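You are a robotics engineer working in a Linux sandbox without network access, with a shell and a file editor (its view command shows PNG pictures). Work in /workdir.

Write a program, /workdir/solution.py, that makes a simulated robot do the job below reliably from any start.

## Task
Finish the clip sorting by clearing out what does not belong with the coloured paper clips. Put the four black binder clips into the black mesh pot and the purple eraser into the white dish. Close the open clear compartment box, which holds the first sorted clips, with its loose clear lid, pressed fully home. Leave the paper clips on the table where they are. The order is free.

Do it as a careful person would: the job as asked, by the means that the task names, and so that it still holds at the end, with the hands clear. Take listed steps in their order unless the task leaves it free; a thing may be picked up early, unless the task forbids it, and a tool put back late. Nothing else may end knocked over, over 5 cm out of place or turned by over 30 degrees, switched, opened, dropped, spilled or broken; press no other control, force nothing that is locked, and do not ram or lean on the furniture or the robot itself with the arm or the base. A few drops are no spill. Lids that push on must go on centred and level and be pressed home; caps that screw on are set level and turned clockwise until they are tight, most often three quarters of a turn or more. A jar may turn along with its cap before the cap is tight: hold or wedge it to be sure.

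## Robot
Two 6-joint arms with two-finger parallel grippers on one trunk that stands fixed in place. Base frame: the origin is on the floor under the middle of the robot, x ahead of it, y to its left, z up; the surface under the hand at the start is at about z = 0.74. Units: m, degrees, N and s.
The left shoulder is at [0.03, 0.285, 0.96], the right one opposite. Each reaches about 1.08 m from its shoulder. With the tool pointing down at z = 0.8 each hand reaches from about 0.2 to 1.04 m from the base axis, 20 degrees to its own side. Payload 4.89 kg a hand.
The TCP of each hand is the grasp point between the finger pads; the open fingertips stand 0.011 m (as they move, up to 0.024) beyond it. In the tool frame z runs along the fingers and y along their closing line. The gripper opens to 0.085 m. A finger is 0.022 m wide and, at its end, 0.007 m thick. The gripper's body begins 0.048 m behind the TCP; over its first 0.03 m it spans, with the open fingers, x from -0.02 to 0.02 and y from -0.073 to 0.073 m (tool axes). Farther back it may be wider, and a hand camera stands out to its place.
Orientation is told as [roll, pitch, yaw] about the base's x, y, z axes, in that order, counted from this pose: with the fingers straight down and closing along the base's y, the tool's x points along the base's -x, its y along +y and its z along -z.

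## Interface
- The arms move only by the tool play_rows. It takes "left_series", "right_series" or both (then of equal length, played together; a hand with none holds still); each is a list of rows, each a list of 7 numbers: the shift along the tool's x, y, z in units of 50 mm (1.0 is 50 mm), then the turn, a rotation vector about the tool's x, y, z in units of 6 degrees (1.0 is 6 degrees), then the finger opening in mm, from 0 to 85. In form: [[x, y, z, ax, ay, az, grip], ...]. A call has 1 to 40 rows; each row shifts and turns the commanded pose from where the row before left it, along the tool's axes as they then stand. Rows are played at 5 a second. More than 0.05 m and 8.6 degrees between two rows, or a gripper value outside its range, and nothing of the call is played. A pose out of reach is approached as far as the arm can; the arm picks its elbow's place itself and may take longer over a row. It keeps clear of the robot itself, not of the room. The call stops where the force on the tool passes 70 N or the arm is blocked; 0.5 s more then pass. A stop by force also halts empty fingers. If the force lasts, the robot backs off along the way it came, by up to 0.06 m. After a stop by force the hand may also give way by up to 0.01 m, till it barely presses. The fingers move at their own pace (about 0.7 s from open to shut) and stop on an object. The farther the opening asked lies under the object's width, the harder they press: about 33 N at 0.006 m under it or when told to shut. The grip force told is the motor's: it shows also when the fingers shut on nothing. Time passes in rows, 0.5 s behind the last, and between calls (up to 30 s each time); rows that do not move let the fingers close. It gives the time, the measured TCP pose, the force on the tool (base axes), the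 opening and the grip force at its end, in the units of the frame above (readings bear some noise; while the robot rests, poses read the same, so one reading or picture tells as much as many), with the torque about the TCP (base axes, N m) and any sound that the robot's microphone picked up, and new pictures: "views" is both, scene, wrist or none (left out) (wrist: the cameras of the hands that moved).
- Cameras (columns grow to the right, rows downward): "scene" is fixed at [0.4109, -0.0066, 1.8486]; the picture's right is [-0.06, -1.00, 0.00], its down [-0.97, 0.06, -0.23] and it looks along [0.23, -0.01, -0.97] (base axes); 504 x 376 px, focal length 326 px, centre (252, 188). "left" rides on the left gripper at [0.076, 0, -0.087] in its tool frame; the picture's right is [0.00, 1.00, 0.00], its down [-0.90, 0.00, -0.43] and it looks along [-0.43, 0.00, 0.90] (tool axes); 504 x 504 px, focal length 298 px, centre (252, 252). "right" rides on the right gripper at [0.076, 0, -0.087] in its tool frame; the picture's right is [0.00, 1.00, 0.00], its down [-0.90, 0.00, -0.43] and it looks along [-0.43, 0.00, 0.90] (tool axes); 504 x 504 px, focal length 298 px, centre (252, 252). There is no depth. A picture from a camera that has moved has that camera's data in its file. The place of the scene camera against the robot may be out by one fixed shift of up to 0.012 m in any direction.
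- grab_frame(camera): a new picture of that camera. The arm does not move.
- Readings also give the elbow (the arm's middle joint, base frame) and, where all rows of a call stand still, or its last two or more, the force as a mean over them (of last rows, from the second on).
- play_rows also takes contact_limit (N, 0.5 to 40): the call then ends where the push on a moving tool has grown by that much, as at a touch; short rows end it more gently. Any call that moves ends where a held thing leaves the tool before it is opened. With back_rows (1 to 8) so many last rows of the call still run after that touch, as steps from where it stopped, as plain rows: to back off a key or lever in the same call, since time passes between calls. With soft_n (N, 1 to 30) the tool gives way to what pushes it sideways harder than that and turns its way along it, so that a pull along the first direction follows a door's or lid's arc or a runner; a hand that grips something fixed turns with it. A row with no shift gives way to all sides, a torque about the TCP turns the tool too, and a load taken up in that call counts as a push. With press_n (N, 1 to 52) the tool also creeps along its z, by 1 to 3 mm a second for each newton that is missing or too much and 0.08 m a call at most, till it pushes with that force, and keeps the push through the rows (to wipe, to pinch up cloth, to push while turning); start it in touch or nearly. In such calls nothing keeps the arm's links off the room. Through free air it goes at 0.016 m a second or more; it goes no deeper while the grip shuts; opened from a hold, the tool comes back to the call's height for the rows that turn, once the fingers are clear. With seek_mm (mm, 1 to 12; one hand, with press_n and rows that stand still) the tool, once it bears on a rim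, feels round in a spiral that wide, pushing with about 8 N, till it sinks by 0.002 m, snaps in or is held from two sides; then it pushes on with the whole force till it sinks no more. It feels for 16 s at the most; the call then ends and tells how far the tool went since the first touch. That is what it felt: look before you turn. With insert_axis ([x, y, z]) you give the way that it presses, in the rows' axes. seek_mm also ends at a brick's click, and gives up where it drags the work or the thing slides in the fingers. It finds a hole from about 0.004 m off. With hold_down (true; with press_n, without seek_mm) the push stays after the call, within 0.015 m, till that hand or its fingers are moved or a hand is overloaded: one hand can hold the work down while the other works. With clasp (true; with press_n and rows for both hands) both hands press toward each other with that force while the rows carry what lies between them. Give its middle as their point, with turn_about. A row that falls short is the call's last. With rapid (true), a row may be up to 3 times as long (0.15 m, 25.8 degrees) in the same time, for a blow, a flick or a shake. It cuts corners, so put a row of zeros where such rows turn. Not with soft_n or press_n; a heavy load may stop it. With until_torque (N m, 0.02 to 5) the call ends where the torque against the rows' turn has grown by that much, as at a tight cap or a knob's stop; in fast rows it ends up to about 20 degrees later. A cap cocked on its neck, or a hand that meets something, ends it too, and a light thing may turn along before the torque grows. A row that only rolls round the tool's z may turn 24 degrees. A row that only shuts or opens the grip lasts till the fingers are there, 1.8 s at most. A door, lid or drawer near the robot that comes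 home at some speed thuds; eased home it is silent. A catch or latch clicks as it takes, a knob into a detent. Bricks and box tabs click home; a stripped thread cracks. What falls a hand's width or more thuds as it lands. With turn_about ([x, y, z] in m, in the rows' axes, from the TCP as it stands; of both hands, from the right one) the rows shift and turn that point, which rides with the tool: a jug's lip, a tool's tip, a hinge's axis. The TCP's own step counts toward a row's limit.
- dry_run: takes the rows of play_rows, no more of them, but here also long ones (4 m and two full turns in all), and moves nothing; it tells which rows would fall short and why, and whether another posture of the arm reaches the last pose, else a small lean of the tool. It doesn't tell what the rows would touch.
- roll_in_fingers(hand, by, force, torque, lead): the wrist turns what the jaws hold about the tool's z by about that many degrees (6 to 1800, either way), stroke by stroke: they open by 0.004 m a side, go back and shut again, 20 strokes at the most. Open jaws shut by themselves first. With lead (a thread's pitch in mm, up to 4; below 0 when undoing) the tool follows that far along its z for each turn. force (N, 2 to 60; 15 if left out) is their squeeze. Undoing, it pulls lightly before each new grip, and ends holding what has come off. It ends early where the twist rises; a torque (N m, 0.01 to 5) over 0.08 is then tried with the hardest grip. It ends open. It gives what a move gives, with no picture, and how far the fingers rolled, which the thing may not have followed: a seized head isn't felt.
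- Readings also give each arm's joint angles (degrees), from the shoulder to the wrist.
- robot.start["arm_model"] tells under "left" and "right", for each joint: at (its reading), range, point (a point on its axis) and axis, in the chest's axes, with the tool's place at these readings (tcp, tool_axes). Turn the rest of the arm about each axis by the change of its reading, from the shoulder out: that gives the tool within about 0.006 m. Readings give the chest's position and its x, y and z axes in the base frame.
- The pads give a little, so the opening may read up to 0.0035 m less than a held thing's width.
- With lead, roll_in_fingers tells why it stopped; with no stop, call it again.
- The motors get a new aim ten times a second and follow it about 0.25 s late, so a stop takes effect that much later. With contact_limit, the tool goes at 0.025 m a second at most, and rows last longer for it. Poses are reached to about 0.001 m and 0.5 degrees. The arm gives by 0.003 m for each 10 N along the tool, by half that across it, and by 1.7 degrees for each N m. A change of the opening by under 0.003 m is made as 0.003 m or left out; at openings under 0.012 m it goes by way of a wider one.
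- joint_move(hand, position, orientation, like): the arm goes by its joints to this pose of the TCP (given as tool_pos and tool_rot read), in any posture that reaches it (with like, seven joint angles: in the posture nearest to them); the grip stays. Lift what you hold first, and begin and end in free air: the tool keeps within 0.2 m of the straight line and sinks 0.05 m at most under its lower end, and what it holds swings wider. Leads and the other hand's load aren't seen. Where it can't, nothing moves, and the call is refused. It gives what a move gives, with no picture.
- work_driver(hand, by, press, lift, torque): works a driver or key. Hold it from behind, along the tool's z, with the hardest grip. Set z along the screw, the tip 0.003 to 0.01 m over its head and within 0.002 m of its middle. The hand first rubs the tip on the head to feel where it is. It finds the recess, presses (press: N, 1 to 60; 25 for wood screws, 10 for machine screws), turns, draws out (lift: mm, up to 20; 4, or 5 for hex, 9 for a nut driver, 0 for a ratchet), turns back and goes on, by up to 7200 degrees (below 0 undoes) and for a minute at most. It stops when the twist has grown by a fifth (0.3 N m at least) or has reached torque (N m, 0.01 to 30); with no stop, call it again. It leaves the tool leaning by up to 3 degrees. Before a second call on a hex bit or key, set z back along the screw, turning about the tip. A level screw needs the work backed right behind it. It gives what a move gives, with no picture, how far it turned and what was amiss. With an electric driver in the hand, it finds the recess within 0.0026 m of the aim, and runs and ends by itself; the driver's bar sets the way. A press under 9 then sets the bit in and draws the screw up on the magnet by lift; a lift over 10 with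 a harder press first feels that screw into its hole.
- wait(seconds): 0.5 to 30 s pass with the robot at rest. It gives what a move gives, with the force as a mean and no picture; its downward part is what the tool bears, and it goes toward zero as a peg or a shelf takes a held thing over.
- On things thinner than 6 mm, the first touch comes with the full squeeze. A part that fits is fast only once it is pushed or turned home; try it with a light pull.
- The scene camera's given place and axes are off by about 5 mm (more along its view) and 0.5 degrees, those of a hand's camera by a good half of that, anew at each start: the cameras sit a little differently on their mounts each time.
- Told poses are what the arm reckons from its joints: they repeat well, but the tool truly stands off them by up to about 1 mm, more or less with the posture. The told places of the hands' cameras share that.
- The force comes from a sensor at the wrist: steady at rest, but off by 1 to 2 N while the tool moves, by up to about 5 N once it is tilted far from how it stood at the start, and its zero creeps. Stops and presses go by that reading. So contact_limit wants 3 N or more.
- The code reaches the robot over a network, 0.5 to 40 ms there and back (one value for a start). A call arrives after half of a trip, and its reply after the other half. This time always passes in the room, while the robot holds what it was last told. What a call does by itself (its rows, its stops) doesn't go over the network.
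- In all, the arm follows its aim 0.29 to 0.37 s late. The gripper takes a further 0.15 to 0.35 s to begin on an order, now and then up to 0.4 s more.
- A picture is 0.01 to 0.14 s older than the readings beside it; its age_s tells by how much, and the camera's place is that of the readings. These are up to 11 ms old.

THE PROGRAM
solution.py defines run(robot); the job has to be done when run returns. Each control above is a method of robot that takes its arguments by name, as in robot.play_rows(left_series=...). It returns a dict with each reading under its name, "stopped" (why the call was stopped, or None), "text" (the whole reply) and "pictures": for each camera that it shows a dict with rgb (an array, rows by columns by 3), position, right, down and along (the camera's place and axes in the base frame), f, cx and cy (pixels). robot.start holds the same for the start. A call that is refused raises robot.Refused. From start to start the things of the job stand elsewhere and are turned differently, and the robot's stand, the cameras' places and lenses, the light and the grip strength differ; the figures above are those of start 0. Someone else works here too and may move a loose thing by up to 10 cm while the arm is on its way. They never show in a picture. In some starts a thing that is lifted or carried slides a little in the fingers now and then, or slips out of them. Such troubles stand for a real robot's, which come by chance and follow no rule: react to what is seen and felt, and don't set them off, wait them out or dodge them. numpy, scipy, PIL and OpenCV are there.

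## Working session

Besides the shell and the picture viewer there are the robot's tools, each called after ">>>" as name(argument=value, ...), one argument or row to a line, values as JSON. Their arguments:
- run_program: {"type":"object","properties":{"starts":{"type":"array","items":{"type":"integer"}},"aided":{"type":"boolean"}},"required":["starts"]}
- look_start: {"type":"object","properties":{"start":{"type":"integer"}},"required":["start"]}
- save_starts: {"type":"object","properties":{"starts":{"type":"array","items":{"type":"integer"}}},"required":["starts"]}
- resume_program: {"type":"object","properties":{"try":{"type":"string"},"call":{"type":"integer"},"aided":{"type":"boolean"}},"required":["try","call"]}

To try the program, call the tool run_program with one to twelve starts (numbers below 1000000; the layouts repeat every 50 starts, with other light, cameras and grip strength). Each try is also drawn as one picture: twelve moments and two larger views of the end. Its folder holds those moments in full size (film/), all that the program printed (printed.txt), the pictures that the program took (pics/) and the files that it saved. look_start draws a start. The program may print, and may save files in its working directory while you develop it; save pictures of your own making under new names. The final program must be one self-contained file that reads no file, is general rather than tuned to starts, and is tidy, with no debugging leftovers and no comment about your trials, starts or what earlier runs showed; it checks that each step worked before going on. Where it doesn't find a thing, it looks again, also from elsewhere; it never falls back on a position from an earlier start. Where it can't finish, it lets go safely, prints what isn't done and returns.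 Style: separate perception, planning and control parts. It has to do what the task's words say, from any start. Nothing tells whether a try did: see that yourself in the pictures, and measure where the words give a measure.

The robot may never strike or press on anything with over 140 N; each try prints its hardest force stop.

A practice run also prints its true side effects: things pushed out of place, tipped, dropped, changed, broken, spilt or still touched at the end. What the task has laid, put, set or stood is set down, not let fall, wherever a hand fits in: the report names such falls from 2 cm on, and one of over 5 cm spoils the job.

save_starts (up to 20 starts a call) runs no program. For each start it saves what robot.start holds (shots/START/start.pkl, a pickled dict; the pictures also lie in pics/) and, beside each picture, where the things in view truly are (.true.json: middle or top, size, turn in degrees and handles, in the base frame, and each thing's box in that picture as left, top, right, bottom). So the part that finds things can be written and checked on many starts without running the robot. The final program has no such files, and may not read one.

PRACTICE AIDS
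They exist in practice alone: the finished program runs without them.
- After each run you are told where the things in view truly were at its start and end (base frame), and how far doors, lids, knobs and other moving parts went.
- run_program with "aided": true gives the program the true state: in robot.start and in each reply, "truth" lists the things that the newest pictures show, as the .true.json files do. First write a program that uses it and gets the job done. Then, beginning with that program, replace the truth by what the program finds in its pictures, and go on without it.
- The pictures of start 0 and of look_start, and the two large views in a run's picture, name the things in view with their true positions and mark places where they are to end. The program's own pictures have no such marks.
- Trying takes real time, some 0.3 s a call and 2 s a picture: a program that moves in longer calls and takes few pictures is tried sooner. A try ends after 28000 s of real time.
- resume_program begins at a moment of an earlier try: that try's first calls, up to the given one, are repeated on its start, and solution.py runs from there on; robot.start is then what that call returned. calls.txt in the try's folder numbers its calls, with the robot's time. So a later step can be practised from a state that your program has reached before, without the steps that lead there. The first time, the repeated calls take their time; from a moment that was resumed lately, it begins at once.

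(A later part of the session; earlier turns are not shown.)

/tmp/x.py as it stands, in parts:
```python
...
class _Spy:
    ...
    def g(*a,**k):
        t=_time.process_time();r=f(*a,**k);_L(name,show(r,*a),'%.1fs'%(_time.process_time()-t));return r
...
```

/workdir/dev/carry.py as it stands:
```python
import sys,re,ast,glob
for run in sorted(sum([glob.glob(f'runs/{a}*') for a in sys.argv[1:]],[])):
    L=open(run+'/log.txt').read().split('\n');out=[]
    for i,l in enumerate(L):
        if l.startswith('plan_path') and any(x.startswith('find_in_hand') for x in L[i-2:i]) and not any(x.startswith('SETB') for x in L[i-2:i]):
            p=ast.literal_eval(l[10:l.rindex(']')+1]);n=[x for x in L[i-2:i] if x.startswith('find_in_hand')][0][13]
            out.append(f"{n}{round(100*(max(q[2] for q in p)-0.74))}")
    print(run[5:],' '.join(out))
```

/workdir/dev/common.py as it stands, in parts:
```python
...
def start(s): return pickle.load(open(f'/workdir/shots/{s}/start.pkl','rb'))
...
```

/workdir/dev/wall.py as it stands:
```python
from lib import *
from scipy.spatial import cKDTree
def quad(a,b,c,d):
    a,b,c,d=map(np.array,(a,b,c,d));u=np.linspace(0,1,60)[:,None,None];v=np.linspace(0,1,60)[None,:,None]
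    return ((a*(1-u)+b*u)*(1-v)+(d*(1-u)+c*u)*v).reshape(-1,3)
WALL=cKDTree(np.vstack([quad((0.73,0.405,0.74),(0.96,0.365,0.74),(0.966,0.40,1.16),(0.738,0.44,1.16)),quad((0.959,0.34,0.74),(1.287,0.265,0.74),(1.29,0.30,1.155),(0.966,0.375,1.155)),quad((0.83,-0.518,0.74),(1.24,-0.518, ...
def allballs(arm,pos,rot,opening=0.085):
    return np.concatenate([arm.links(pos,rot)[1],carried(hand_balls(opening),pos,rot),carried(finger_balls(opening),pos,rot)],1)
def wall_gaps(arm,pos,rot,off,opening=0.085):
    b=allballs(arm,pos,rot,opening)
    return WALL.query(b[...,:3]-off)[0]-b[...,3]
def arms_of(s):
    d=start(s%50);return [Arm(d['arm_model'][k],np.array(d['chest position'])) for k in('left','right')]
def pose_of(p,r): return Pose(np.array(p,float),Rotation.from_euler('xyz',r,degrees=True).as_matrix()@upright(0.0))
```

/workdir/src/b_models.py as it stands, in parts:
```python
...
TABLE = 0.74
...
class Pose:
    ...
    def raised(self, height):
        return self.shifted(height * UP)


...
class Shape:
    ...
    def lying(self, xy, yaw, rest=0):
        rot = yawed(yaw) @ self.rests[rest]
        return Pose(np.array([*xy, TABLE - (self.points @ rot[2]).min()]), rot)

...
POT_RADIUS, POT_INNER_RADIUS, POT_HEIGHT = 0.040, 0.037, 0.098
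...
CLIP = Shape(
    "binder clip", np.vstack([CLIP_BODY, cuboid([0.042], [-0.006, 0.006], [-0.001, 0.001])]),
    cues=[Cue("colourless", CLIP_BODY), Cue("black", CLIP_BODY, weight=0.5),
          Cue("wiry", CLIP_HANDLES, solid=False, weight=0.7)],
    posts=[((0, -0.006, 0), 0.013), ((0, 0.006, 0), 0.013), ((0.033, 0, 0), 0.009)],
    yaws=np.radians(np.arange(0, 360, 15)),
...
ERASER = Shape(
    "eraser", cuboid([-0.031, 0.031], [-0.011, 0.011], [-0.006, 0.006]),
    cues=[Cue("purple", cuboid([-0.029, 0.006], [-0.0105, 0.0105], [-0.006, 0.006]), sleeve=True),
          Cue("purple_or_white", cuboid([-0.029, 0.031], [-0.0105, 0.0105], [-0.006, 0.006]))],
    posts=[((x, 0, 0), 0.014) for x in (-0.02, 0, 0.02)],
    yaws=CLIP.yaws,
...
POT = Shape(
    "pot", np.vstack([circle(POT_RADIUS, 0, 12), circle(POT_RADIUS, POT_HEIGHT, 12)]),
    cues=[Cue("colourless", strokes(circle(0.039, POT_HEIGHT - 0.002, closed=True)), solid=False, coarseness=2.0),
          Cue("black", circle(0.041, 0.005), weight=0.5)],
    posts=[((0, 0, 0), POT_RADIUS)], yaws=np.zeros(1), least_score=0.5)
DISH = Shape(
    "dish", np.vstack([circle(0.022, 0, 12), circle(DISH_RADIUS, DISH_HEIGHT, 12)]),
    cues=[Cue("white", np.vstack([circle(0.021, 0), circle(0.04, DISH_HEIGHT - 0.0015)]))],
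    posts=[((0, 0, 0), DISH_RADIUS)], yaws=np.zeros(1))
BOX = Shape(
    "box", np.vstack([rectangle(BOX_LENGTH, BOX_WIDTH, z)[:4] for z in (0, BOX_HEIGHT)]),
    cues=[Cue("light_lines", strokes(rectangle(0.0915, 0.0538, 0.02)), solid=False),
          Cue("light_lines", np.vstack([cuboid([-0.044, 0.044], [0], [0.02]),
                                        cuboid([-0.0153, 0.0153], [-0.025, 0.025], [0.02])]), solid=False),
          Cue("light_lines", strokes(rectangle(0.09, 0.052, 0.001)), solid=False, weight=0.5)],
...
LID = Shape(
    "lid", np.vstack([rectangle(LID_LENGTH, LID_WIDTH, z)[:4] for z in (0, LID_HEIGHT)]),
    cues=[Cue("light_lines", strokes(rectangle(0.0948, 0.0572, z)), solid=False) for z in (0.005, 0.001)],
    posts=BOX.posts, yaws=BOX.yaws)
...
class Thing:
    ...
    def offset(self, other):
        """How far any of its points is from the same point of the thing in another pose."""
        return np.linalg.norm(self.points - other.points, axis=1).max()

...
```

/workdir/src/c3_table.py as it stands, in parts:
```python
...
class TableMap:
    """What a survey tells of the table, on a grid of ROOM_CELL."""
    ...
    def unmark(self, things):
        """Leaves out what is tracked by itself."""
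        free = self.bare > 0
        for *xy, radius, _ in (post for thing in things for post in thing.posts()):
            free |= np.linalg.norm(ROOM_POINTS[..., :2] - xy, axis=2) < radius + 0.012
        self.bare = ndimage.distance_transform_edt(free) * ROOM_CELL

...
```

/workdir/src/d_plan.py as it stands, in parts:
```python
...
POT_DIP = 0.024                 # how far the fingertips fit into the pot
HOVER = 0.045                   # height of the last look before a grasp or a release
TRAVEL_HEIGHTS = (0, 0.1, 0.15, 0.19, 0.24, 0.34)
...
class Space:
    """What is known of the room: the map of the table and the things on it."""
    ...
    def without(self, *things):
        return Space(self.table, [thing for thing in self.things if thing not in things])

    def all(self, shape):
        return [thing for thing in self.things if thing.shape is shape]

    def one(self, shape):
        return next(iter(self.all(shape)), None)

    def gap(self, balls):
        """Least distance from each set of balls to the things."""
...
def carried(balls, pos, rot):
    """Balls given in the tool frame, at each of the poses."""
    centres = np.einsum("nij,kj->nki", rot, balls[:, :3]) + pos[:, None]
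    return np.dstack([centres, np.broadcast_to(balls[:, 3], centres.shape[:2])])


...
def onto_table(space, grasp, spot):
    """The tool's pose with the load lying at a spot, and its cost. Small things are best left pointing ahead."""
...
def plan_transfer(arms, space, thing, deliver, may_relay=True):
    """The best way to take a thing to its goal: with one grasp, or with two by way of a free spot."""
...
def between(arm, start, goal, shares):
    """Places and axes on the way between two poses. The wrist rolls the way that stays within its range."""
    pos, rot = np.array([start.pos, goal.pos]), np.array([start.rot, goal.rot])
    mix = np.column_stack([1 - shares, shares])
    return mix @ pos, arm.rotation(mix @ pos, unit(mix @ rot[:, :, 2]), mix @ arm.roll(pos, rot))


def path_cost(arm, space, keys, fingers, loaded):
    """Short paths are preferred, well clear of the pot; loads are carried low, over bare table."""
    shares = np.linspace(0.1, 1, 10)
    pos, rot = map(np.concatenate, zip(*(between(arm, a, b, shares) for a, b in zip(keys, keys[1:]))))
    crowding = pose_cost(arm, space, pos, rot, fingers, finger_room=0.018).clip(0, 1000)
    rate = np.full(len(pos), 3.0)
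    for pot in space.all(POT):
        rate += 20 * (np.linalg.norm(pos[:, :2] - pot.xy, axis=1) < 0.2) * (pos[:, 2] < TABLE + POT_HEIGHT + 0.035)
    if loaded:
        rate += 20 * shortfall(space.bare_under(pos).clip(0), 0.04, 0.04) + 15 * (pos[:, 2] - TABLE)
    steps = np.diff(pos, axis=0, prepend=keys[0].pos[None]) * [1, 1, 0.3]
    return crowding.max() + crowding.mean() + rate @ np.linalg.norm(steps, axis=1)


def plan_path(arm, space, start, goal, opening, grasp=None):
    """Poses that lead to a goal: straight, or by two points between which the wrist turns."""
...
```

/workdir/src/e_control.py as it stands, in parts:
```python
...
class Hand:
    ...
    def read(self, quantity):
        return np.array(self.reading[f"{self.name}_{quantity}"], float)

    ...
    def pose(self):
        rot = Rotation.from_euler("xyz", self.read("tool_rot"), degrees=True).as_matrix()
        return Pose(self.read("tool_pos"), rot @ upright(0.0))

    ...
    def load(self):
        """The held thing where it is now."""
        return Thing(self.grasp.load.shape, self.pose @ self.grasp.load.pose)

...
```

>>> run_program(
  starts=[123,124,125,128,129,170,176,177,151,152],
  aided=true,
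)

```text
start 123: the program ran to its end; ended at 448 s after 184 calls; force stops 0; side effects: none; picture: runs/028_start123/film.png
truly, at the start (base frame, m): compartment box middle [0.49, 0.153, 0.75], turned -90.0 degrees; binder clip middle [0.89, -0.04, 0.748], turned -90.0 degrees; pen pot middle [0.694, -0.028, 0.789], turned -72.0 degrees; binder clip middle [0.75, 0.056, 0.748], turned 81.0 degrees; binder clip middle [0.776, 0.301, 0.748], turned 34.0 degrees; binder clip middle [0.562, 0.084, 0.748], turned 45.0 degrees; eraser middle [0.797, -0.028, 0.746], turned 12.0 degrees; weighing dish middle [1.062, -0.077, 0.752], turned 67.0 degrees; paper clip middle [0.503, 0.181, 0.743], turned -90.0 degrees; paper clip middle [0.477, 0.181, 0.743], turned -90.0 degrees; power key middle [0.718, -0.195, 0.757], slid to -0.0 (shut 0.0, open 0.002); paper clip middle [0.503, 0.119, 0.743], turned -90.0 degrees; box lid middle [0.54, -0.01, 0.743], turned -90.0 degrees; tare key middle [0.718, -0.275, 0.757], slid to -0.0 (shut 0.0, open 0.002); outer white lead middle [0.868, 0.455, 0.743]; paper clip middle [0.477, 0.119, 0.743], turned -90.0 degrees
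truly, at the end (base frame, m): compartment box middle [0.495, 0.148, 0.75], turned -90.0 degrees; binder clip middle [0.689, -0.024, 0.762], turned -100.0 degrees; pen pot middle [0.694, -0.029, 0.789], turned -73.0 degrees; binder clip middle [0.699, -0.032, 0.752], turned 77.0 degrees; binder clip middle [0.696, -0.018, 0.767], turned 0.0 degrees; binder clip middle [0.685, -0.03, 0.756], turned -1.0 degrees; eraser middle [1.065, -0.076, 0.762], turned -68.0 degrees; weighing dish middle [1.063, -0.077, 0.752], turned 66.0 degrees
truly, parts that move: power key slides from 0 (shut) to 2 (open) mm: -0 at the start, -0 to -0 on the way, -0 at the end; tare key slides from 0 (shut) to 2 (open) mm: -0 at the start, -0 to -0 on the way, -0 at the end
The job is done.

start 124: the program ran to its end; ended at 428 s after 185 calls; force stops 0; side effects: none; picture: runs/028_start124/film.png
truly, at the start (base frame, m): compartment box middle [0.49, 0.153, 0.75], turned -90.0 degrees; binder clip middle [0.894, -0.164, 0.748], turned -131.0 degrees; pen pot middle [0.593, -0.28, 0.789], turned -107.0 degrees; binder clip middle [0.747, -0.009, 0.748], turned -76.0 degrees; binder clip middle [0.842, 0.205, 0.748], turned -102.0 degrees; binder clip middle [0.652, 0.046, 0.748], turned 96.0 degrees; eraser middle [0.97, 0.258, 0.746], turned 119.0 degrees; weighing dish middle [0.993, -0.156, 0.752], turned -167.0 degrees; paper clip middle [0.503, 0.18, 0.743], turned -90.0 degrees; paper clip middle [0.477, 0.181, 0.743], turned -90.0 degrees; paper clip middle [0.503, 0.119, 0.743], turned -90.0 degrees; paper clip middle [0.477, 0.119, 0.743], turned -90.0 degrees; box lid middle [0.54, -0.01, 0.743], turned -90.0 degrees; power key middle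 [0.718, -0.195, 0.757], slid to -0.0 (shut 0.0, open 0.002)
truly, at the end (base frame, m): compartment box middle [0.496, 0.148, 0.75], turned -90.0 degrees; binder clip middle [0.604, -0.279, 0.756], turned 175.0 degrees; pen pot middle [0.594, -0.278, 0.789], turned -107.0 degrees; binder clip middle [0.596, -0.276, 0.752], turned -86.0 degrees; binder clip middle [0.598, -0.286, 0.775], turned -145.0 degrees; binder clip middle [0.594, -0.285, 0.763], turned 55.0 degrees; eraser middle [0.992, -0.155, 0.762], turned 171.0 degrees; weighing dish middle [0.991, -0.155, 0.752], turned -167.0 degrees
truly, parts that move: power key slides from 0 (shut) to 2 (open) mm: -0 at the start, -0 to -0 on the way, -0 at the end; tare key slides from 0 (shut) to 2 (open) mm: -0 at the start, -0 to -0 on the way, -0 at the end; blue-edged board turns from 4 (shut) to -50 (open) degrees: 0 at the start, 0 to 0 on the way, 0 at the end; wide cable flap turns from 0 (shut) to 100 (open) degrees: -0 at the start, -0 to -0 on the way, -0 at the end; narrow cable flap turns from 0 (shut) to 100 (open) degrees: -0 at the start, -0 to -0 on the way, -0 at the end
The job is done.

start 125: the program ran to its end; ended at 415 s after 173 calls; force stops 0; side effects: none; picture: runs/028_start125/film.png
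truly, at the start (base frame, m): compartment box middle [0.49, 0.103, 0.75], turned -90.0 degrees; binder clip middle [0.89, -0.09, 0.748], turned -90.0 degrees; pen pot middle [0.575, -0.338, 0.789], turned -69.0 degrees; binder clip middle [0.773, -0.016, 0.748], turned 168.0 degrees; binder clip middle [0.825, 0.258, 0.748], turned 146.0 degrees; binder clip middle [0.67, 0.051, 0.748], turned -46.0 degrees; eraser middle [0.74, -0.111, 0.746], turned 54.0 degrees; weighing dish middle [1.058, -0.278, 0.752], turned 28.0 degrees; paper clip middle [0.503, 0.13, 0.743], turned -90.0 degrees; paper clip middle [0.477, 0.131, 0.743], turned -90.0 degrees; paper clip middle [0.503, 0.069, 0.743], turned -90.0 degrees; paper clip middle [0.477, 0.069, 0.743], turned -90.0 degrees; box lid middle [0.54, -0.06, 0.743], turned -90.0 degrees; power key middle [0.718, -0.245, 0.757], slid to -0.0 (shut 0.0, open 0.002)
truly, at the end (base frame, m): compartment box middle [0.495, 0.098, 0.75], turned -90.0 degrees; binder clip middle [0.573, -0.345, 0.762], turned -114.0 degrees; pen pot middle [0.575, -0.338, 0.789], turned -69.0 degrees; binder clip middle [0.583, -0.347, 0.764], turned 153.0 degrees; binder clip middle [0.579, -0.344, 0.775], turned 49.0 degrees; eraser middle [1.059, -0.278, 0.761], turned -9.0 degrees; weighing dish middle [1.058, -0.278, 0.752], turned 28.0 degrees
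truly, parts that move: power key slides from 0 (shut) to 2 (open) mm: -0 at the start, -0 to -0 on the way, -0 at the end; blue-edged board turns from 4 (shut) to -50 (open) degrees: 0 at the start, 0 to 0 on the way, 0 at the end; tare key slides from 0 (shut) to 2 (open) mm: -0 at the start, -0 to -0 on the way, -0 at the end
The job is done.

start 128: the program ran to its end; ended at 585 s after 246 calls; force stops 0; side effects: none; picture: runs/028_start128/film.png
truly, at the start (base frame, m): compartment box middle [0.44, 0.103, 0.75], turned -90.0 degrees; binder clip middle [0.816, -0.163, 0.748], turned 127.0 degrees; pen pot middle [0.661, -0.107, 0.789], turned -104.0 degrees; binder clip middle [0.75, -0.022, 0.748], turned -82.0 degrees; binder clip middle [0.796, 0.132, 0.748], turned 138.0 degrees; binder clip middle [0.667, 0.031, 0.748], turned 164.0 degrees; eraser middle [0.936, 0.175, 0.746], turned -175.0 degrees; weighing dish middle [0.959, -0.274, 0.752], turned 77.0 degrees; paper clip middle [0.453, 0.131, 0.743], turned -90.0 degrees; paper clip middle [0.427, 0.131, 0.743], turned -90.0 degrees; paper clip middle [0.453, 0.069, 0.743], turned -90.0 degrees; paper clip middle [0.427, 0.069, 0.743], turned -90.0 degrees; power key middle [0.668, -0.245, 0.757], slid to -0.0 (shut 0.0, open 0.002); outer white lead middle [0.818, 0.405, 0.743]; box lid middle [0.49, -0.06, 0.743], turned -90.0 degrees; inner white lead middle [0.808, 0.428, 0.743]
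truly, at the end (base frame, m): compartment box middle [0.437, 0.107, 0.75], turned -90.0 degrees; binder clip middle [0.665, -0.117, 0.763], turned 125.0 degrees; pen pot middle [0.661, -0.104, 0.789], turned -106.0 degrees; binder clip middle [0.657, -0.106, 0.752], turned -96.0 degrees; binder clip middle [0.657, -0.117, 0.772], turned 96.0 degrees; binder clip middle [0.669, -0.103, 0.756], turned 168.0 degrees; eraser middle [0.957, -0.273, 0.763], turned 135.0 degrees; weighing dish middle [0.958, -0.272, 0.752], turned 77.0 degrees
truly, parts that move: power key slides from 0 (shut) to 2 (open) mm: -0 at the start, -0 to -0 on the way, -0 at the end; tare key slides from 0 (shut) to 2 (open) mm: -0 at the start, -0 to -0 on the way, -0 at the end; blue-edged board turns from 4 (shut) to -50 (open) degrees: 0 at the start, 0 to 0 on the way, 0 at the end
Looking again, since the lid slipped from the fingers.
The job is done.

start 129: the program ran to its end; ended at 635 s after 272 calls; force stops 0; side effects: none; picture: runs/028_start129/film.png
truly, at the start (base frame, m): compartment box middle [0.49, 0.103, 0.75], turned -90.0 degrees; binder clip middle [0.882, -0.149, 0.748], turned 156.0 degrees; pen pot middle [0.667, -0.108, 0.789], turned 24.0 degrees; binder clip middle [0.796, -0.059, 0.748], turned -119.0 degrees; binder clip middle [0.869, 0.118, 0.748], turned -178.0 degrees; binder clip middle [0.716, 0.057, 0.748], turned 26.0 degrees; eraser middle [0.835, 0.222, 0.746], turned -23.0 degrees; weighing dish middle [0.99, -0.228, 0.752], turned -175.0 degrees; power key middle [0.718, -0.245, 0.757], slid to -0.0 (shut 0.0, open 0.002); tare key middle [0.718, -0.325, 0.757], slid to -0.0 (shut 0.0, open 0.002); counting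 scale middle [0.76, -0.285, 0.751], turned -90.0 degrees; box lid middle [0.54, -0.06, 0.743], turned -90.0 degrees
truly, at the end (base frame, m): compartment box middle [0.495, 0.098, 0.75], turned -90.0 degrees; binder clip middle [0.673, -0.102, 0.766], turned 141.0 degrees; pen pot middle [0.67, -0.108, 0.789], turned 23.0 degrees; binder clip middle [0.67, -0.112, 0.752], turned -123.0 degrees; binder clip middle [0.661, -0.111, 0.775], turned 160.0 degrees; binder clip middle [0.682, -0.106, 0.755], turned -8.0 degrees; eraser middle [0.988, -0.229, 0.761], turned -56.0 degrees; weighing dish middle [0.989, -0.228, 0.752], turned -175.0 degrees
truly, parts that move: power key slides from 0 (shut) to 2 (open) mm: -0 at the start, -0 to -0 on the way, -0 at the end; tare key slides from 0 (shut) to 2 (open) mm: -0 at the start, -0 to -0 on the way, -0 at the end; blue-edged board turns from 4 (shut) to -50 (open) degrees: 0 at the start, 0 to 0 on the way, 0 at the end
Looking again, since the lid slipped from the fingers.
Looking again, since the binder clip slipped from the fingers.
The job is done.

start 170: the program ran to its end; ended at 916 s after 365 calls; force stops 0; side effects: none; picture: runs/028_start170/film.png
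truly, at the start (base frame, m): compartment box middle [0.49, 0.053, 0.75], turned -90.0 degrees; binder clip middle [0.844, -0.208, 0.748], turned -5.0 degrees; pen pot middle [0.535, -0.365, 0.789], turned -174.0 degrees; binder clip middle [0.775, -0.098, 0.748], turned -41.0 degrees; binder clip middle [0.823, 0.147, 0.748], turned -40.0 degrees; binder clip middle [0.673, -0.047, 0.748], turned -94.0 degrees; eraser middle [0.989, 0.131, 0.746], turned 74.0 degrees; weighing dish middle [0.877, -0.327, 0.752], turned 85.0 degrees; paper clip middle [0.503, 0.08, 0.743], turned -90.0 degrees; power key middle [0.718, -0.295, 0.757], slid to -0.0 (shut 0.0, open 0.002); paper clip middle [0.477, 0.081, 0.743], turned -90.0 degrees; paper clip middle [0.503, 0.019, 0.743], turned -90.0 degrees; tare key middle [0.718, -0.375, 0.757], slid to -0.0 (shut 0.0, open 0.002); paper clip middle [0.477, 0.019, 0.743], turned -90.0 degrees; box lid middle [0.54, -0.11, 0.743], turned -90.0 degrees; counting scale middle [0.76, -0.335, 0.751], turned -90.0 degrees
truly, at the end (base frame, m): compartment box middle [0.495, 0.048, 0.75], turned -91.0 degrees; binder clip middle [0.544, -0.364, 0.752], turned 6.0 degrees; pen pot middle [0.535, -0.366, 0.789], turned -174.0 degrees; binder clip middle [0.531, -0.36, 0.769], turned -49.0 degrees; binder clip middle [0.546, -0.369, 0.772], turned -73.0 degrees; binder clip middle [0.536, -0.358, 0.758], turned -113.0 degrees; eraser middle [0.879, -0.328, 0.762], turned -67.0 degrees; weighing dish middle [0.878, -0.328, 0.752], turned 84.0 degrees
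truly, parts that move: power key slides from 0 (shut) to 2 (open) mm: -0 at the start, -0 to -0 on the way, -0 at the end; tare key slides from 0 (shut) to 2 (open) mm: -0 at the start, -0 to -0 on the way, -0 at the end; blue-edged board turns from 4 (shut) to -50 (open) degrees: 0 at the start, 0 to 0 on the way, 0 at the end; wide cable flap turns from 0 (shut) to 100 (open) degrees: -0 at the start, -0 to -0 on the way, -0 at the end
Looking again, since the lid slipped from the fingers.
Looking again, since the fingertips did not come down on the eraser.
Looking again, since the eraser slipped from the fingers.
Looking again, since the eraser slipped from the fingers.
The job is done.

start 176: the program ran to its end; ended at 430 s after 180 calls; force stops 0; side effects: none; picture: runs/028_start176/film.png
truly, at the start (base frame, m): compartment box middle [0.49, 0.053, 0.75], turned -90.0 degrees; binder clip middle [0.833, -0.118, 0.748], turned 23.0 degrees; pen pot middle [0.604, -0.379, 0.789], turned -176.0 degrees; binder clip middle [0.765, -0.048, 0.748], turned 58.0 degrees; binder clip middle [0.809, 0.17, 0.748], turned -92.0 degrees; binder clip middle [0.61, -0.033, 0.748], turned -130.0 degrees; eraser middle [1.012, 0.095, 0.746], turned -55.0 degrees; weighing dish middle [0.949, -0.289, 0.752], turned 39.0 degrees; paper clip middle [0.503, 0.08, 0.743], turned -90.0 degrees; paper clip middle [0.477, 0.081, 0.743], turned -90.0 degrees; paper clip middle [0.503, 0.019, 0.743], turned -90.0 degrees; paper clip middle [0.477, 0.019, 0.743], turned -90.0 degrees; tare key middle [0.718, -0.375, 0.757], slid to -0.0 (shut 0.0, open 0.002); power key middle [0.718, -0.295, 0.757], slid to -0.0 (shut 0.0, open 0.002); box lid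 middle [0.54, -0.11, 0.743], turned -90.0 degrees; paper clip middle [0.862, 0.0, 0.741], turned -85.0 degrees
truly, at the end (base frame, m): compartment box middle [0.494, 0.048, 0.75], turned -90.0 degrees; binder clip middle [0.609, -0.375, 0.752], turned -5.0 degrees; pen pot middle [0.605, -0.378, 0.789], turned -176.0 degrees; binder clip middle [0.6, -0.371, 0.77], turned 41.0 degrees; binder clip middle [0.611, -0.374, 0.782], turned -155.0 degrees; binder clip middle [0.601, -0.374, 0.76], turned -127.0 degrees; eraser middle [0.95, -0.294, 0.761], turned 16.0 degrees; weighing dish middle [0.949, -0.291, 0.752], turned 40.0 degrees
truly, parts that move: tare key slides from 0 (shut) to 2 (open) mm: -0 at the start, -0 to -0 on the way, -0 at the end; power key slides from 0 (shut) to 2 (open) mm: -0 at the start, -0 to -0 on the way, -0 at the end; blue-edged board turns from 4 (shut) to -50 (open) degrees: 0 at the start, 0 to 0 on the way, 0 at the end; wide cable flap turns from 0 (shut) to 100 (open) degrees: -0 at the start, -0 to -0 on the way, -0 at the end; narrow cable flap turns from 0 (shut) to 100 (open) degrees: -0 at the start, -0 to -0 on the way, -0 at the end
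The job is done.

start 177: the program ran to its end; ended at 519 s after 215 calls; force stops 0; side effects: none; picture: runs/028_start177/film.png
truly, at the start (base frame, m): compartment box middle [0.49, 0.053, 0.75], turned -90.0 degrees; binder clip middle [0.859, -0.157, 0.748], turned 142.0 degrees; pen pot middle [0.537, -0.208, 0.789], turned 96.0 degrees; binder clip middle [0.787, -0.069, 0.748], turned -30.0 degrees; binder clip middle [0.812, 0.107, 0.748], turned 140.0 degrees; binder clip middle [0.657, -0.031, 0.748], turned -108.0 degrees; eraser middle [0.97, 0.151, 0.746], turned 102.0 degrees; weighing dish middle [0.976, -0.258, 0.752], turned -112.0 degrees; tare key middle [0.718, -0.375, 0.757], slid to -0.0 (shut 0.0, open 0.002); power key middle [0.718, -0.295, 0.757], slid to -0.0 (shut 0.0, open 0.002); counting scale middle [0.76, -0.335, 0.751], turned -90.0 degrees; paper clip middle [0.503, 0.08, 0.743], turned -90.0 degrees; pick-up magnet middle [0.75, -0.56, 0.77], turned -90.0 degrees; paper clip middle [0.477, 0.081, 0.743], turned -90.0 degrees; paper clip middle [0.503, 0.019, 0.743], turned -90.0 degrees; box lid middle [0.54, -0.11, 0.743], turned -90.0 degrees
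truly, at the end (base frame, m): compartment box middle [0.495, 0.048, 0.75], turned -90.0 degrees; binder clip middle [0.543, -0.205, 0.764], turned 117.0 degrees; pen pot middle [0.54, -0.21, 0.789], turned 96.0 degrees; binder clip middle [0.552, -0.212, 0.756], turned -18.0 degrees; binder clip middle [0.532, -0.215, 0.771], turned 104.0 degrees; binder clip middle [0.541, -0.209, 0.752], turned -122.0 degrees; eraser middle [0.975, -0.259, 0.761], turned 80.0 degrees; weighing dish middle [0.976, -0.259, 0.752], turned -112.0 degrees
truly, parts that move: tare key slides from 0 (shut) to 2 (open) mm: -0 at the start, -0 to -0 on the way, -0 at the end; power key slides from 0 (shut) to 2 (open) mm: -0 at the start, -0 to -0 on the way, -0 at the end; blue-edged board turns from 4 (shut) to -50 (open) degrees: 0 at the start, 0 to 0 on the way, 0 at the end; wide cable flap turns from 0 (shut) to 100 (open) degrees: -0 at the start, -0 to -0 on the way, -0 at the end; narrow cable flap turns from 0 (shut) to 100 (open) degrees: -0 at the start, -0 to -0 on the way, -0 at the end
Looking again, since the binder clip slipped from the fingers.
The job is done.

start 151: the program ran to its end; ended at 414 s after 173 calls; force stops 0; side effects: none; picture: runs/028_start151/film.png
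truly, at the start (base frame, m): compartment box middle [0.49, 0.103, 0.75], turned -90.0 degrees; binder clip middle [0.89, -0.09, 0.748], turned -90.0 degrees; pen pot middle [0.64, -0.151, 0.789], turned -93.0 degrees; binder clip middle [0.742, -0.05, 0.748], turned -157.0 degrees; binder clip middle [0.791, 0.225, 0.748], turned -111.0 degrees; binder clip middle [0.662, -0.005, 0.748], turned 123.0 degrees; eraser middle [0.722, 0.258, 0.746], turned 79.0 degrees; weighing dish middle [0.902, -0.257, 0.752], turned 8.0 degrees; paper clip middle [0.503, 0.131, 0.743], turned -90.0 degrees; paper clip middle [0.477, 0.131, 0.743], turned -90.0 degrees; paper clip middle [0.503, 0.069, 0.743], turned -90.0 degrees; paper clip middle [0.477, 0.069, 0.743], turned -90.0 degrees; box lid middle [0.54, -0.06, 0.743], turned -90.0 degrees; power key middle [0.718, -0.245, 0.757], slid to -0.0 (shut 0.0, open 0.002); tare key middle [0.718, -0.325, 0.757], slid to -0.0 (shut 0.0, open 0.002)
truly, at the end (base frame, m): compartment box middle [0.495, 0.098, 0.75], turned -90.0 degrees; binder clip middle [0.646, -0.169, 0.774], turned -111.0 degrees; pen pot middle [0.64, -0.15, 0.789], turned -94.0 degrees; binder clip middle [0.63, -0.153, 0.752], turned -169.0 degrees; binder clip middle [0.645, -0.149, 0.778], turned 176.0 degrees; binder clip middle [0.664, -0.16, 0.769], turned 69.0 degrees; eraser middle [0.905, -0.257, 0.762], turned -7.0 degrees; weighing dish middle [0.904, -0.258, 0.752], turned 8.0 degrees
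truly, parts that move: power key slides from 0 (shut) to 2 (open) mm: -0 at the start, -0 to -0 on the way, -0 at the end; tare key slides from 0 (shut) to 2 (open) mm: -0 at the start, -0 to -0 on the way, -0 at the end; blue-edged board turns from 4 (shut) to -50 (open) degrees: 0 at the start, 0 to 0 on the way, 0 at the end
The job is done.

start 152: the program ran to its end; ended at 452 s after 189 calls; force stops 0; side effects: none; picture: runs/028_start152/film.png
truly, at the start (base frame, m): compartment box middle [0.54, 0.153, 0.75], turned -90.0 degrees; binder clip middle [0.954, -0.061, 0.748], turned -88.0 degrees; pen pot middle [0.608, -0.289, 0.789], turned -137.0 degrees; binder clip middle [0.864, 0.002, 0.748], turned -118.0 degrees; binder clip middle [0.897, 0.265, 0.748], turned 143.0 degrees; binder clip middle [0.643, 0.077, 0.748], turned -134.0 degrees; eraser middle [0.992, 0.286, 0.746], turned 32.0 degrees; weighing dish middle [1.099, -0.218, 0.752], turned -102.0 degrees; box lid middle [0.59, -0.01, 0.743], turned -90.0 degrees; power key middle [0.768, -0.195, 0.757], slid to -0.0 (shut 0.0, open 0.002); tare key middle [0.768, -0.275, 0.757], slid to -0.0 (shut 0.0, open 0.002); counting scale middle [0.81, -0.235, 0.751], turned -90.0 degrees; paper clip middle [0.527, 0.181, 0.743], turned -90.0 degrees; paper clip middle [0.527, 0.119, 0.743], turned -90.0 degrees; paper clip middle [0.553, 0.119, 0.743], turned -90.0 degrees
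truly, at the end (base frame, m): compartment box middle [0.545, 0.149, 0.75], turned -90.0 degrees; binder clip middle [0.614, -0.3, 0.765], turned -72.0 degrees; pen pot middle [0.605, -0.288, 0.789], turned -135.0 degrees; binder clip middle [0.602, -0.3, 0.757], turned -125.0 degrees; binder clip middle [0.62, -0.29, 0.776], turned 177.0 degrees; binder clip middle [0.603, -0.284, 0.752], turned 179.0 degrees; eraser middle [1.098, -0.218, 0.762], turned -88.0 degrees; weighing dish middle [1.097, -0.218, 0.752], turned -102.0 degrees
truly, parts that move: power key slides from 0 (shut) to 2 (open) mm: -0 at the start, -0 to -0 on the way, -0 at the end; tare key slides from 0 (shut) to 2 (open) mm: -0 at the start, -0 to -0 on the way, -0 at the end; blue-edged board turns from 4 (shut) to -50 (open) degrees: 0 at the start, 0 to 0 on the way, 0 at the end; wide cable flap turns from 0 (shut) to 100 (open) degrees: -0 at the start, -0 to -0 on the way, -0 at the end
The job is done.
```

```bash
cd /workdir; python3 dev/summ.py 028; python3 dev/carry.py 028; for r in 025_start118 028_start125; do echo $r; grep -E "plan_pick binder|truth binder|STOCK|alike" runs/$r/log.txt | cut -c1-110 | tail -22; done
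```

```text
123 p91 d99 b91 e96 l92 c96 c96 c94 c94 | lid  | lastclip [(0.91, 0.15, 0.62)] | close l93 b95 c86 p79 e87 d76 none0 | hand 0.50 | tries 1 press 1 | slid 2.7 | wall 0.047
124 p90 d99 b90 e98 l92 c97 c96 c95 c94 | lid  | lastclip [(0.93, 0.1, 0.62)] | close l94 b91 c79 p74 e95 d80 none0 | hand 0.53 | tries 1 press 1 | slid 2.1 | wall 0.061
125 p92 d99 b92 e98 l90 c96 c96 c95 c92 | lid  | lastclip [(0.91, 0.1, 0.62)] | close l93 b94 c65 p73 e98 d98 none0 | hand 0.45 | tries 1 press 1 | slid 2.2 | wall 0.058
128 p92 d99 b87 e98 l93 c95 c94 c93 c91 | lid 75 | lastclip [(1.28, 0.0, 0.74)] | close l80 b93 c90 p66 e97 d99 none0 | hand 0.47 | tries 3 press 1 | slid 2.4 | wall 0.061
129 p91 d99 b88 e98 l86 c92 c91 c90 c90 | lid 69 | lastclip [] | close l80 b90 c77 p73 e96 d87 none0 | hand 0.44 | tries 3 press 1 | slid 2.3 | wall 0.052
151 p90 d00 b91 e98 l91 c94 c94 c91 c91 | lid  | lastclip [] | close l94 b92 c85 p72 e96 d99 none0 | hand 0.44 | tries 1 press 1 | slid 2.2 | wall 0.025
152 p90 d99 b88 e94 l94 c96 c94 c94 c89 | lid  | lastclip [(0.98, 0.1, 0.63)] | close l95 b95 c94 p75 e96 d80 none0 | hand 0.47 | tries 1 press 1 | slid 2.4 | wall 0.051
170 p91 d00 b92 e97 l92 c92 c92 c91 c88 | lid 81 | lastclip [(0.91, 0.05, 0.61)] | close l85 b91 c88 p80 e84 d99 none0 | hand 0.50 | tries 2 press 1 | slid 2.1 | wall 0.065
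176 p88 d99 b91 e94 l91 c92 c91 c90 c83 | lid  | lastclip [(0.93, 0.0, 0.65)] | close l93 b90 c86 p76 e96 d98 none0 | hand 0.46 | tries 1 press 1 | slid 2.3 | wall 0.063
177 p93 d99 b86 e98 l89 c96 c93 c91 c89 | lid  | lastclip [(0.93, -0.0, 0.63)] | close l90 b92 c89 p57 e94 d98 none0 | hand 0.49 | tries 1 press 1 | slid 1.9 | wall 0.060
028_start123 l7 b15 b15 b24 b15 e15 e15
028_start124 l7 b15 b15 b15 b15 e7 e8
028_start125 l7 b15 b15 b14 b15 e8
028_start128 l7 l6 l7 b15 b15 b15 b15 e8 e19
028_start129 l19 l6 l7 b15 b15 b15 b15 b15 e15
028_start151 l15 b15 b15 b19 b14 e8
028_start152 l7 b14 b15 b16 b15 e7 e8
028_start170 l6 l6 l7 b14 b15 b15 b15 e8 e8
028_start176 l7 b14 b14 b15 b15 e8
028_start177 l19 b15 b15 b15 b15 e8
025_start118
      truth binder clip [0.432, -0.266, 0.819] 38.0 0
plan_pick binder clip 0.93 [0.8409, -0.1099, 0.7469] [-165.1, 8.0, 0.0] -> side -1.0 w0.032 c0.0/0.0 axis[ 0. 
      truth binder clip [0.825, -0.114, 0.748] 105.0 0
      truth binder clip [0.824, -0.113, 0.793] 105.0 0
      truth binder clip [0.431, -0.272, 0.866] 97.0 1
      truth binder clip [0.427, -0.267, 0.752] 64.0 0
      truth binder clip [0.431, -0.262, 0.763] 46.0 14
      truth binder clip [0.43, -0.272, 0.82] 97.0 1
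      truth binder clip [0.427, -0.267, 0.752] 64.0 0
      truth binder clip [0.431, -0.262, 0.763] 46.0 14
plan_pick binder clip 0.87 [0.7859, 0.2597, 0.7469] [36.8, 8.0, 0.0] -> side -1.0 w0.032 c0.7/0.7 axis[ 0.34  
      truth binder clip [0.797, 0.268, 0.748] -53.0 0
      truth binder clip [0.797, 0.268, 0.794] -54.0 0
      truth binder clip [0.422, -0.265, 0.763] 134.0 21
      truth binder clip [0.446, -0.272, 0.875] -90.0 25
      truth binder clip [0.437, -0.269, 0.764] 37.0 13
      truth binder clip [0.422, -0.265, 0.763] 134.0 21
      truth binder clip [0.428, -0.267, 0.752] 64.0 0
      truth binder clip [0.446, -0.272, 0.81] -90.0 25
      truth binder clip [0.437, -0.269, 0.764] 37.0 13
STOCK 22s 
    alike [] in dish True out 0
028_start125
      truth binder clip [0.86, 0.217, 0.748] 116.0 0
plan_pick binder clip 0.96 [0.8724, 0.2249, 0.7469] [-153.8, 8.0, 0.0] -> side -1.0 w0.032 c1.6/1.6 axis[ 0.51
      truth binder clip [0.86, 0.217, 0.748] 116.0 0
      truth binder clip [0.859, 0.216, 0.793] 116.0 0
      truth binder clip [0.573, -0.346, 0.762] -115.0 19
      truth binder clip [0.584, -0.348, 0.764] 154.0 25
      truth binder clip [0.569, -0.338, 0.875] 83.0 35
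      truth binder clip [0.583, -0.337, 0.752] -83.0 0
      truth binder clip [0.573, -0.346, 0.762] -115.0 19
      truth binder clip [0.584, -0.348, 0.764] 154.0 25
      truth binder clip [0.57, -0.339, 0.825] 82.0 35
      truth binder clip [0.583, -0.337, 0.752] -83.0 0
      truth binder clip [0.573, -0.345, 0.762] -114.0 19
      truth binder clip [0.583, -0.347, 0.764] 153.0 25
      truth binder clip [0.579, -0.344, 0.775] 49.0 27
      truth binder clip [0.582, -0.337, 0.752] -82.0 0
      truth binder clip [0.573, -0.345, 0.762] -114.0 19
      truth binder clip [0.583, -0.347, 0.764] 153.0 25
      truth binder clip [0.579, -0.344, 0.775] 49.0 27
      truth binder clip [0.582, -0.337, 0.752] -82.0 0
STOCK 21s 
    alike [([0.93, 0.05], 0.6)] in dish True out 0
```

View /workdir/runs/028_start125/film.png

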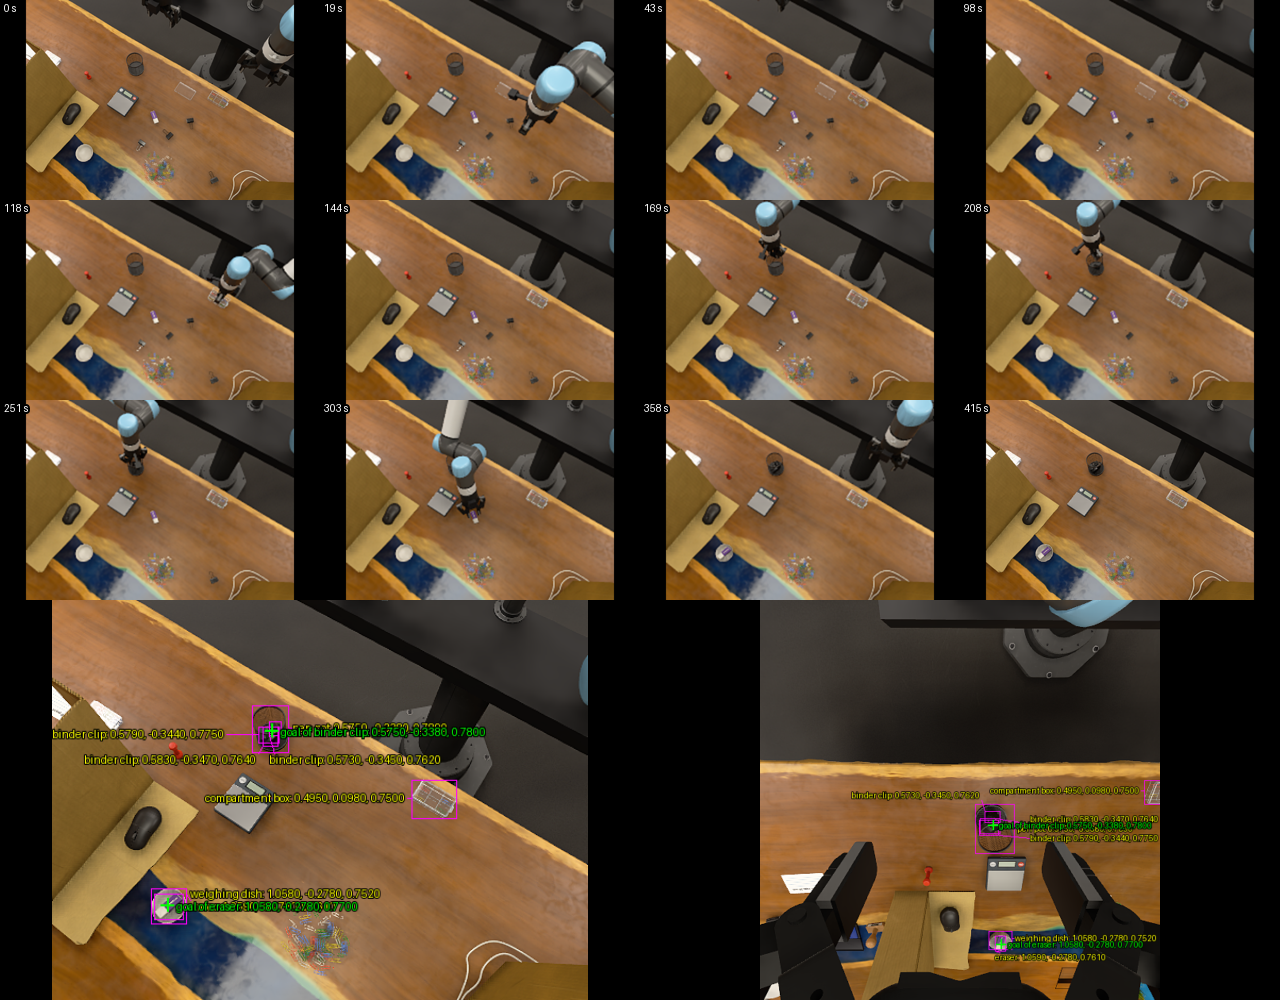

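```bash
cd /workdir && cat > dev/t36.py <<'E'
from wall import *
import pickle,ast,re
def stock(run,names='pot|dish|box|eraser|binder clip|lid',k=0):
    txt=open(run+'/log.txt').read();st=re.findall(r"STOCK.*?\n((?:    .*\n)+)",txt)[k];out=[]
    for n,p,r in re.findall(r"    ("+names+r") \S+ (\[.*?\]) (\[.*?\])",st):
        sh={'pot':POT,'dish':DISH,'box':BOX,'eraser':ERASER,'binder clip':CLIP,'lid':LID}[n];out.append(Thing(sh,sh.lying(ast.literal_eval(p)[:2],np.radians(ast.literal_eval(r)[0]))))
    return out
for run in sorted(glob.glob('runs/02[58]*')):
    s=int(run.split('start')[1]);arms=arms_of(s);off=offset(s%50)
    room,bare=pickle.load(open(run+'/map1.pkl','rb'));table=TableMap(np.float32(room),np.float32(bare));things=stock(run);table.unmark(things)
    sp=Space(table,things);out=[];pot=sp.one(POT)
    for t,dl,hv in [(sp.one(LID),onto_box,0.028)]+[(c,into_pot,0.05) for c in sorted(sp.all(CLIP),key=pot.distance)]+[(sp.one(ERASER),into_dish,0.035)]:
        p=plan_transfer(arms,sp,t,dl);g=p.grasp;sp=sp.without(t)
        goal=dl(sp,g)[0].raised(hv) if p.relay_spot is None else onto_table(sp,g,p.relay_spot)[0].raised(HOVER)
        keys=[g.pose.raised(HOVER)]+plan_path(g.arm,sp,g.pose.raised(HOVER),goal,g.width,g)
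        pos,rot=map(np.concatenate,zip(*(between(g.arm,a,b,np.linspace(0,1,30)) for a,b in zip(keys,keys[1:]))))
        b=np.concatenate([allballs(g.arm,pos,rot,g.width),carried(g.load_balls,pos,rot)],1)
        out.append(f"{t.shape.name[0]}{(pos[:,2].max()-TABLE)*100:.0f}/p{Space(table,[pot]).gap(b).min()*1000:.0f}/w{wall_gaps(g.arm,pos,rot,off,g.width).min()*1000:.0f}")
    print(s,*out)
E
python3 dev/t36.py > /tmp/before.txt; python3 - <<'E'
def sub(path, old, new):
    s=open(path).read()
    assert s.count(old)==1,(path,old,s.count(old))
    open(path,'w').write(s.replace(old,new))
sub('/workdir/src/d_plan.py','''    for pot in space.all(POT):
        rate += 20 * (np.linalg.norm(pos[:, :2] - pot.xy, axis=1) < 0.2) * (pos[:, 2] < TABLE + POT_HEIGHT + 0.035)
''','''    start, rim = keys[0].pos, TABLE + POT_HEIGHT
    for pot in space.all(POT):
        berth = POT_BERTH if start[2] > rim else min(POT_BERTH, np.linalg.norm(start[:2] - pot.xy) - 0.001)
        rate += 20 * (np.linalg.norm(pos[:, :2] - pot.xy, axis=1) < berth) * (pos[:, 2] < rim + 0.035)
''')
sub('/workdir/src/d_plan.py','prepend=keys[0].pos[None])','prepend=start[None])')
sub('/workdir/src/d_plan.py','''HOVER = 0.045 ''','''POT_BERTH = 0.2                 # a low hand keeps this far from the pot, which someone may have moved
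HOVER = 0.045 ''')
E
python3 dev/t36.py > /tmp/after.txt; paste -d'\n' /tmp/before.txt /tmp/after.txt
```

```text
113 l7/p116/w275 b15/p23/w205 b15/p23/w210 b15/p23/w214 b15/p2/w44 e19/p86/w188
113 l7/p116/w275 b15/p23/w205 b15/p23/w210 b15/p23/w214 b15/p2/w44 e19/p86/w188
114 l7/p61/w284 b19/p23/w243 b15/p23/w223 b15/p23/w148 b15/p15/w61 e8/p185/w54
114 l7/p61/w284 b19/p23/w243 b15/p23/w223 b15/p23/w148 b15/p15/w61 e8/p185/w54
115 l7/p66/w275 b15/p23/w253 b19/p23/w280 b15/p23/w210 b15/p18/w50 e8/p86/w75
115 l7/p66/w226 b15/p23/w253 b19/p23/w280 b15/p23/w210 b15/p18/w50 e8/p82/w75
116 l7/p153/w211 b15/p23/w230 b15/p23/w254 b15/p23/w200 b15/p16/w133 e8/p109/w97
116 l7/p153/w211 b15/p23/w230 b15/p23/w254 b15/p23/w200 b15/p16/w133 e8/p109/w97
117 l7/p84/w261 b15/p23/w233 b19/p23/w260 b15/p23/w179 b15/p23/w123 e8/p77/w58
117 l7/p84/w261 b15/p23/w233 b19/p23/w260 b15/p23/w179 b15/p23/w123 e8/p77/w58
118 l7/p96/w221 b15/p23/w235 b15/p23/w179 b15/p23/w193 b15/p5/w104 e8/p200/w157
118 l7/p96/w221 b15/p23/w235 b15/p23/w179 b15/p23/w193 b15/p5/w104 e8/p200/w157
119 l7/p82/w230 b15/p23/w206 b15/p23/w192 b15/p15/w220 b15/p8/w75 e8/p211/w77
119 l7/p82/w230 b15/p23/w206 b15/p23/w192 b15/p15/w220 b15/p8/w75 e8/p211/w77
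120 l7/p124/w215 b15/p23/w158 b15/p23/w257 b15/p23/w256 b15/p15/w136 e7/p375/w38
120 l7/p124/w215 b15/p23/w158 b15/p23/w257 b15/p23/w256 b15/p15/w136 e7/p375/w38
121 l7/p69/w276 b15/p23/w254 b15/p23/w252 b15/p23/w201 b15/p12/w70 e19/p91/w102
121 l7/p69/w227 b15/p23/w254 b15/p23/w252 b15/p23/w201 b15/p12/w70 e19/p91/w102
122 l7/p135/w262 b15/p16/w212 b15/p23/w212 b15/p23/w213 b15/p12/w135 e24/p98/w107
122 l7/p135/w262 b15/p16/w212 b15/p23/w212 b15/p23/w213 b15/p12/w135 e24/p98/w107
123 l15/p53/w291 b15/p15/w209 b15/p23/w265 b24/p19/w177 b15/p19/w51 e15/p31/w201
123 l7/p53/w290 b15/p15/w209 b15/p23/w265 b15/p19/w144 b15/p19/w51 e15/p31/w201
124 l7/p143/w238 b15/p23/w257 b15/p23/w104 b15/p23/w244 b15/p15/w65 e7/p271/w63
124 l7/p143/w238 b15/p23/w257 b15/p23/w104 b15/p23/w244 b15/p15/w65 e7/p271/w63
125 l7/p147/w226 b15/p23/w267 b15/p23/w178 b15/p23/w244 b15/p16/w100 e8/p95/w59
125 l7/p147/w226 b15/p23/w267 b15/p23/w178 b15/p23/w244 b15/p16/w100 e8/p95/w59
128 l7/p76/w269 b15/p23/w218 b15/p23/w173 b15/p23/w154 b15/p22/w84 e8/p147/w67
128 l7/p76/w269 b15/p23/w218 b15/p23/w173 b15/p23/w154 b15/p22/w84 e8/p147/w67
129 l15/p38/w276 b15/p23/w261 b15/p23/w174 b15/p23/w170 b15/p22/w95 e15/p107/w60
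129 l7/p38/w225 b15/p23/w261 b15/p23/w174 b15/p23/w170 b15/p22/w95 e15/p107/w60
151 l15/p42/w276 b15/p23/w274 b15/p23/w222 b19/p23/w209 b15/p19/w29 e8/p61/w96
151 l7/p42/w226 b15/p23/w274 b15/p23/w222 b19/p23/w209 b15/p19/w29 e8/p61/w96
152 l7/p147/w295 b15/p23/w245 b15/p19/w219 b15/p12/w195 b15/p18/w69 e7/p335/w67
152 l7/p147/w295 b15/p23/w245 b15/p19/w219 b15/p12/w195 b15/p18/w69 e7/p335/w67
170 l7/p123/w215 b15/p23/w156 b15/p23/w314 b15/p23/w255 b15/p15/w183 e7/p375/w38
170 l7/p123/w215 b15/p23/w156 b15/p23/w314 b15/p23/w255 b15/p15/w183 e7/p375/w38
176 l7/p145/w263 b15/p23/w232 b15/p23/w210 b15/p23/w186 b15/p12/w117 e7/p327/w88
176 l7/p145/w263 b15/p23/w232 b15/p23/w210 b15/p23/w186 b15/p12/w117 e7/p327/w88
177 l15/p17/w262 b15/p23/w334 b15/p23/w283 b15/p23/w212 b15/p22/w63 e7/p208/w41
177 l7/p17/w215 b15/p23/w334 b15/p23/w283 b15/p23/w212 b15/p22/w63 e7/p208/w41
```

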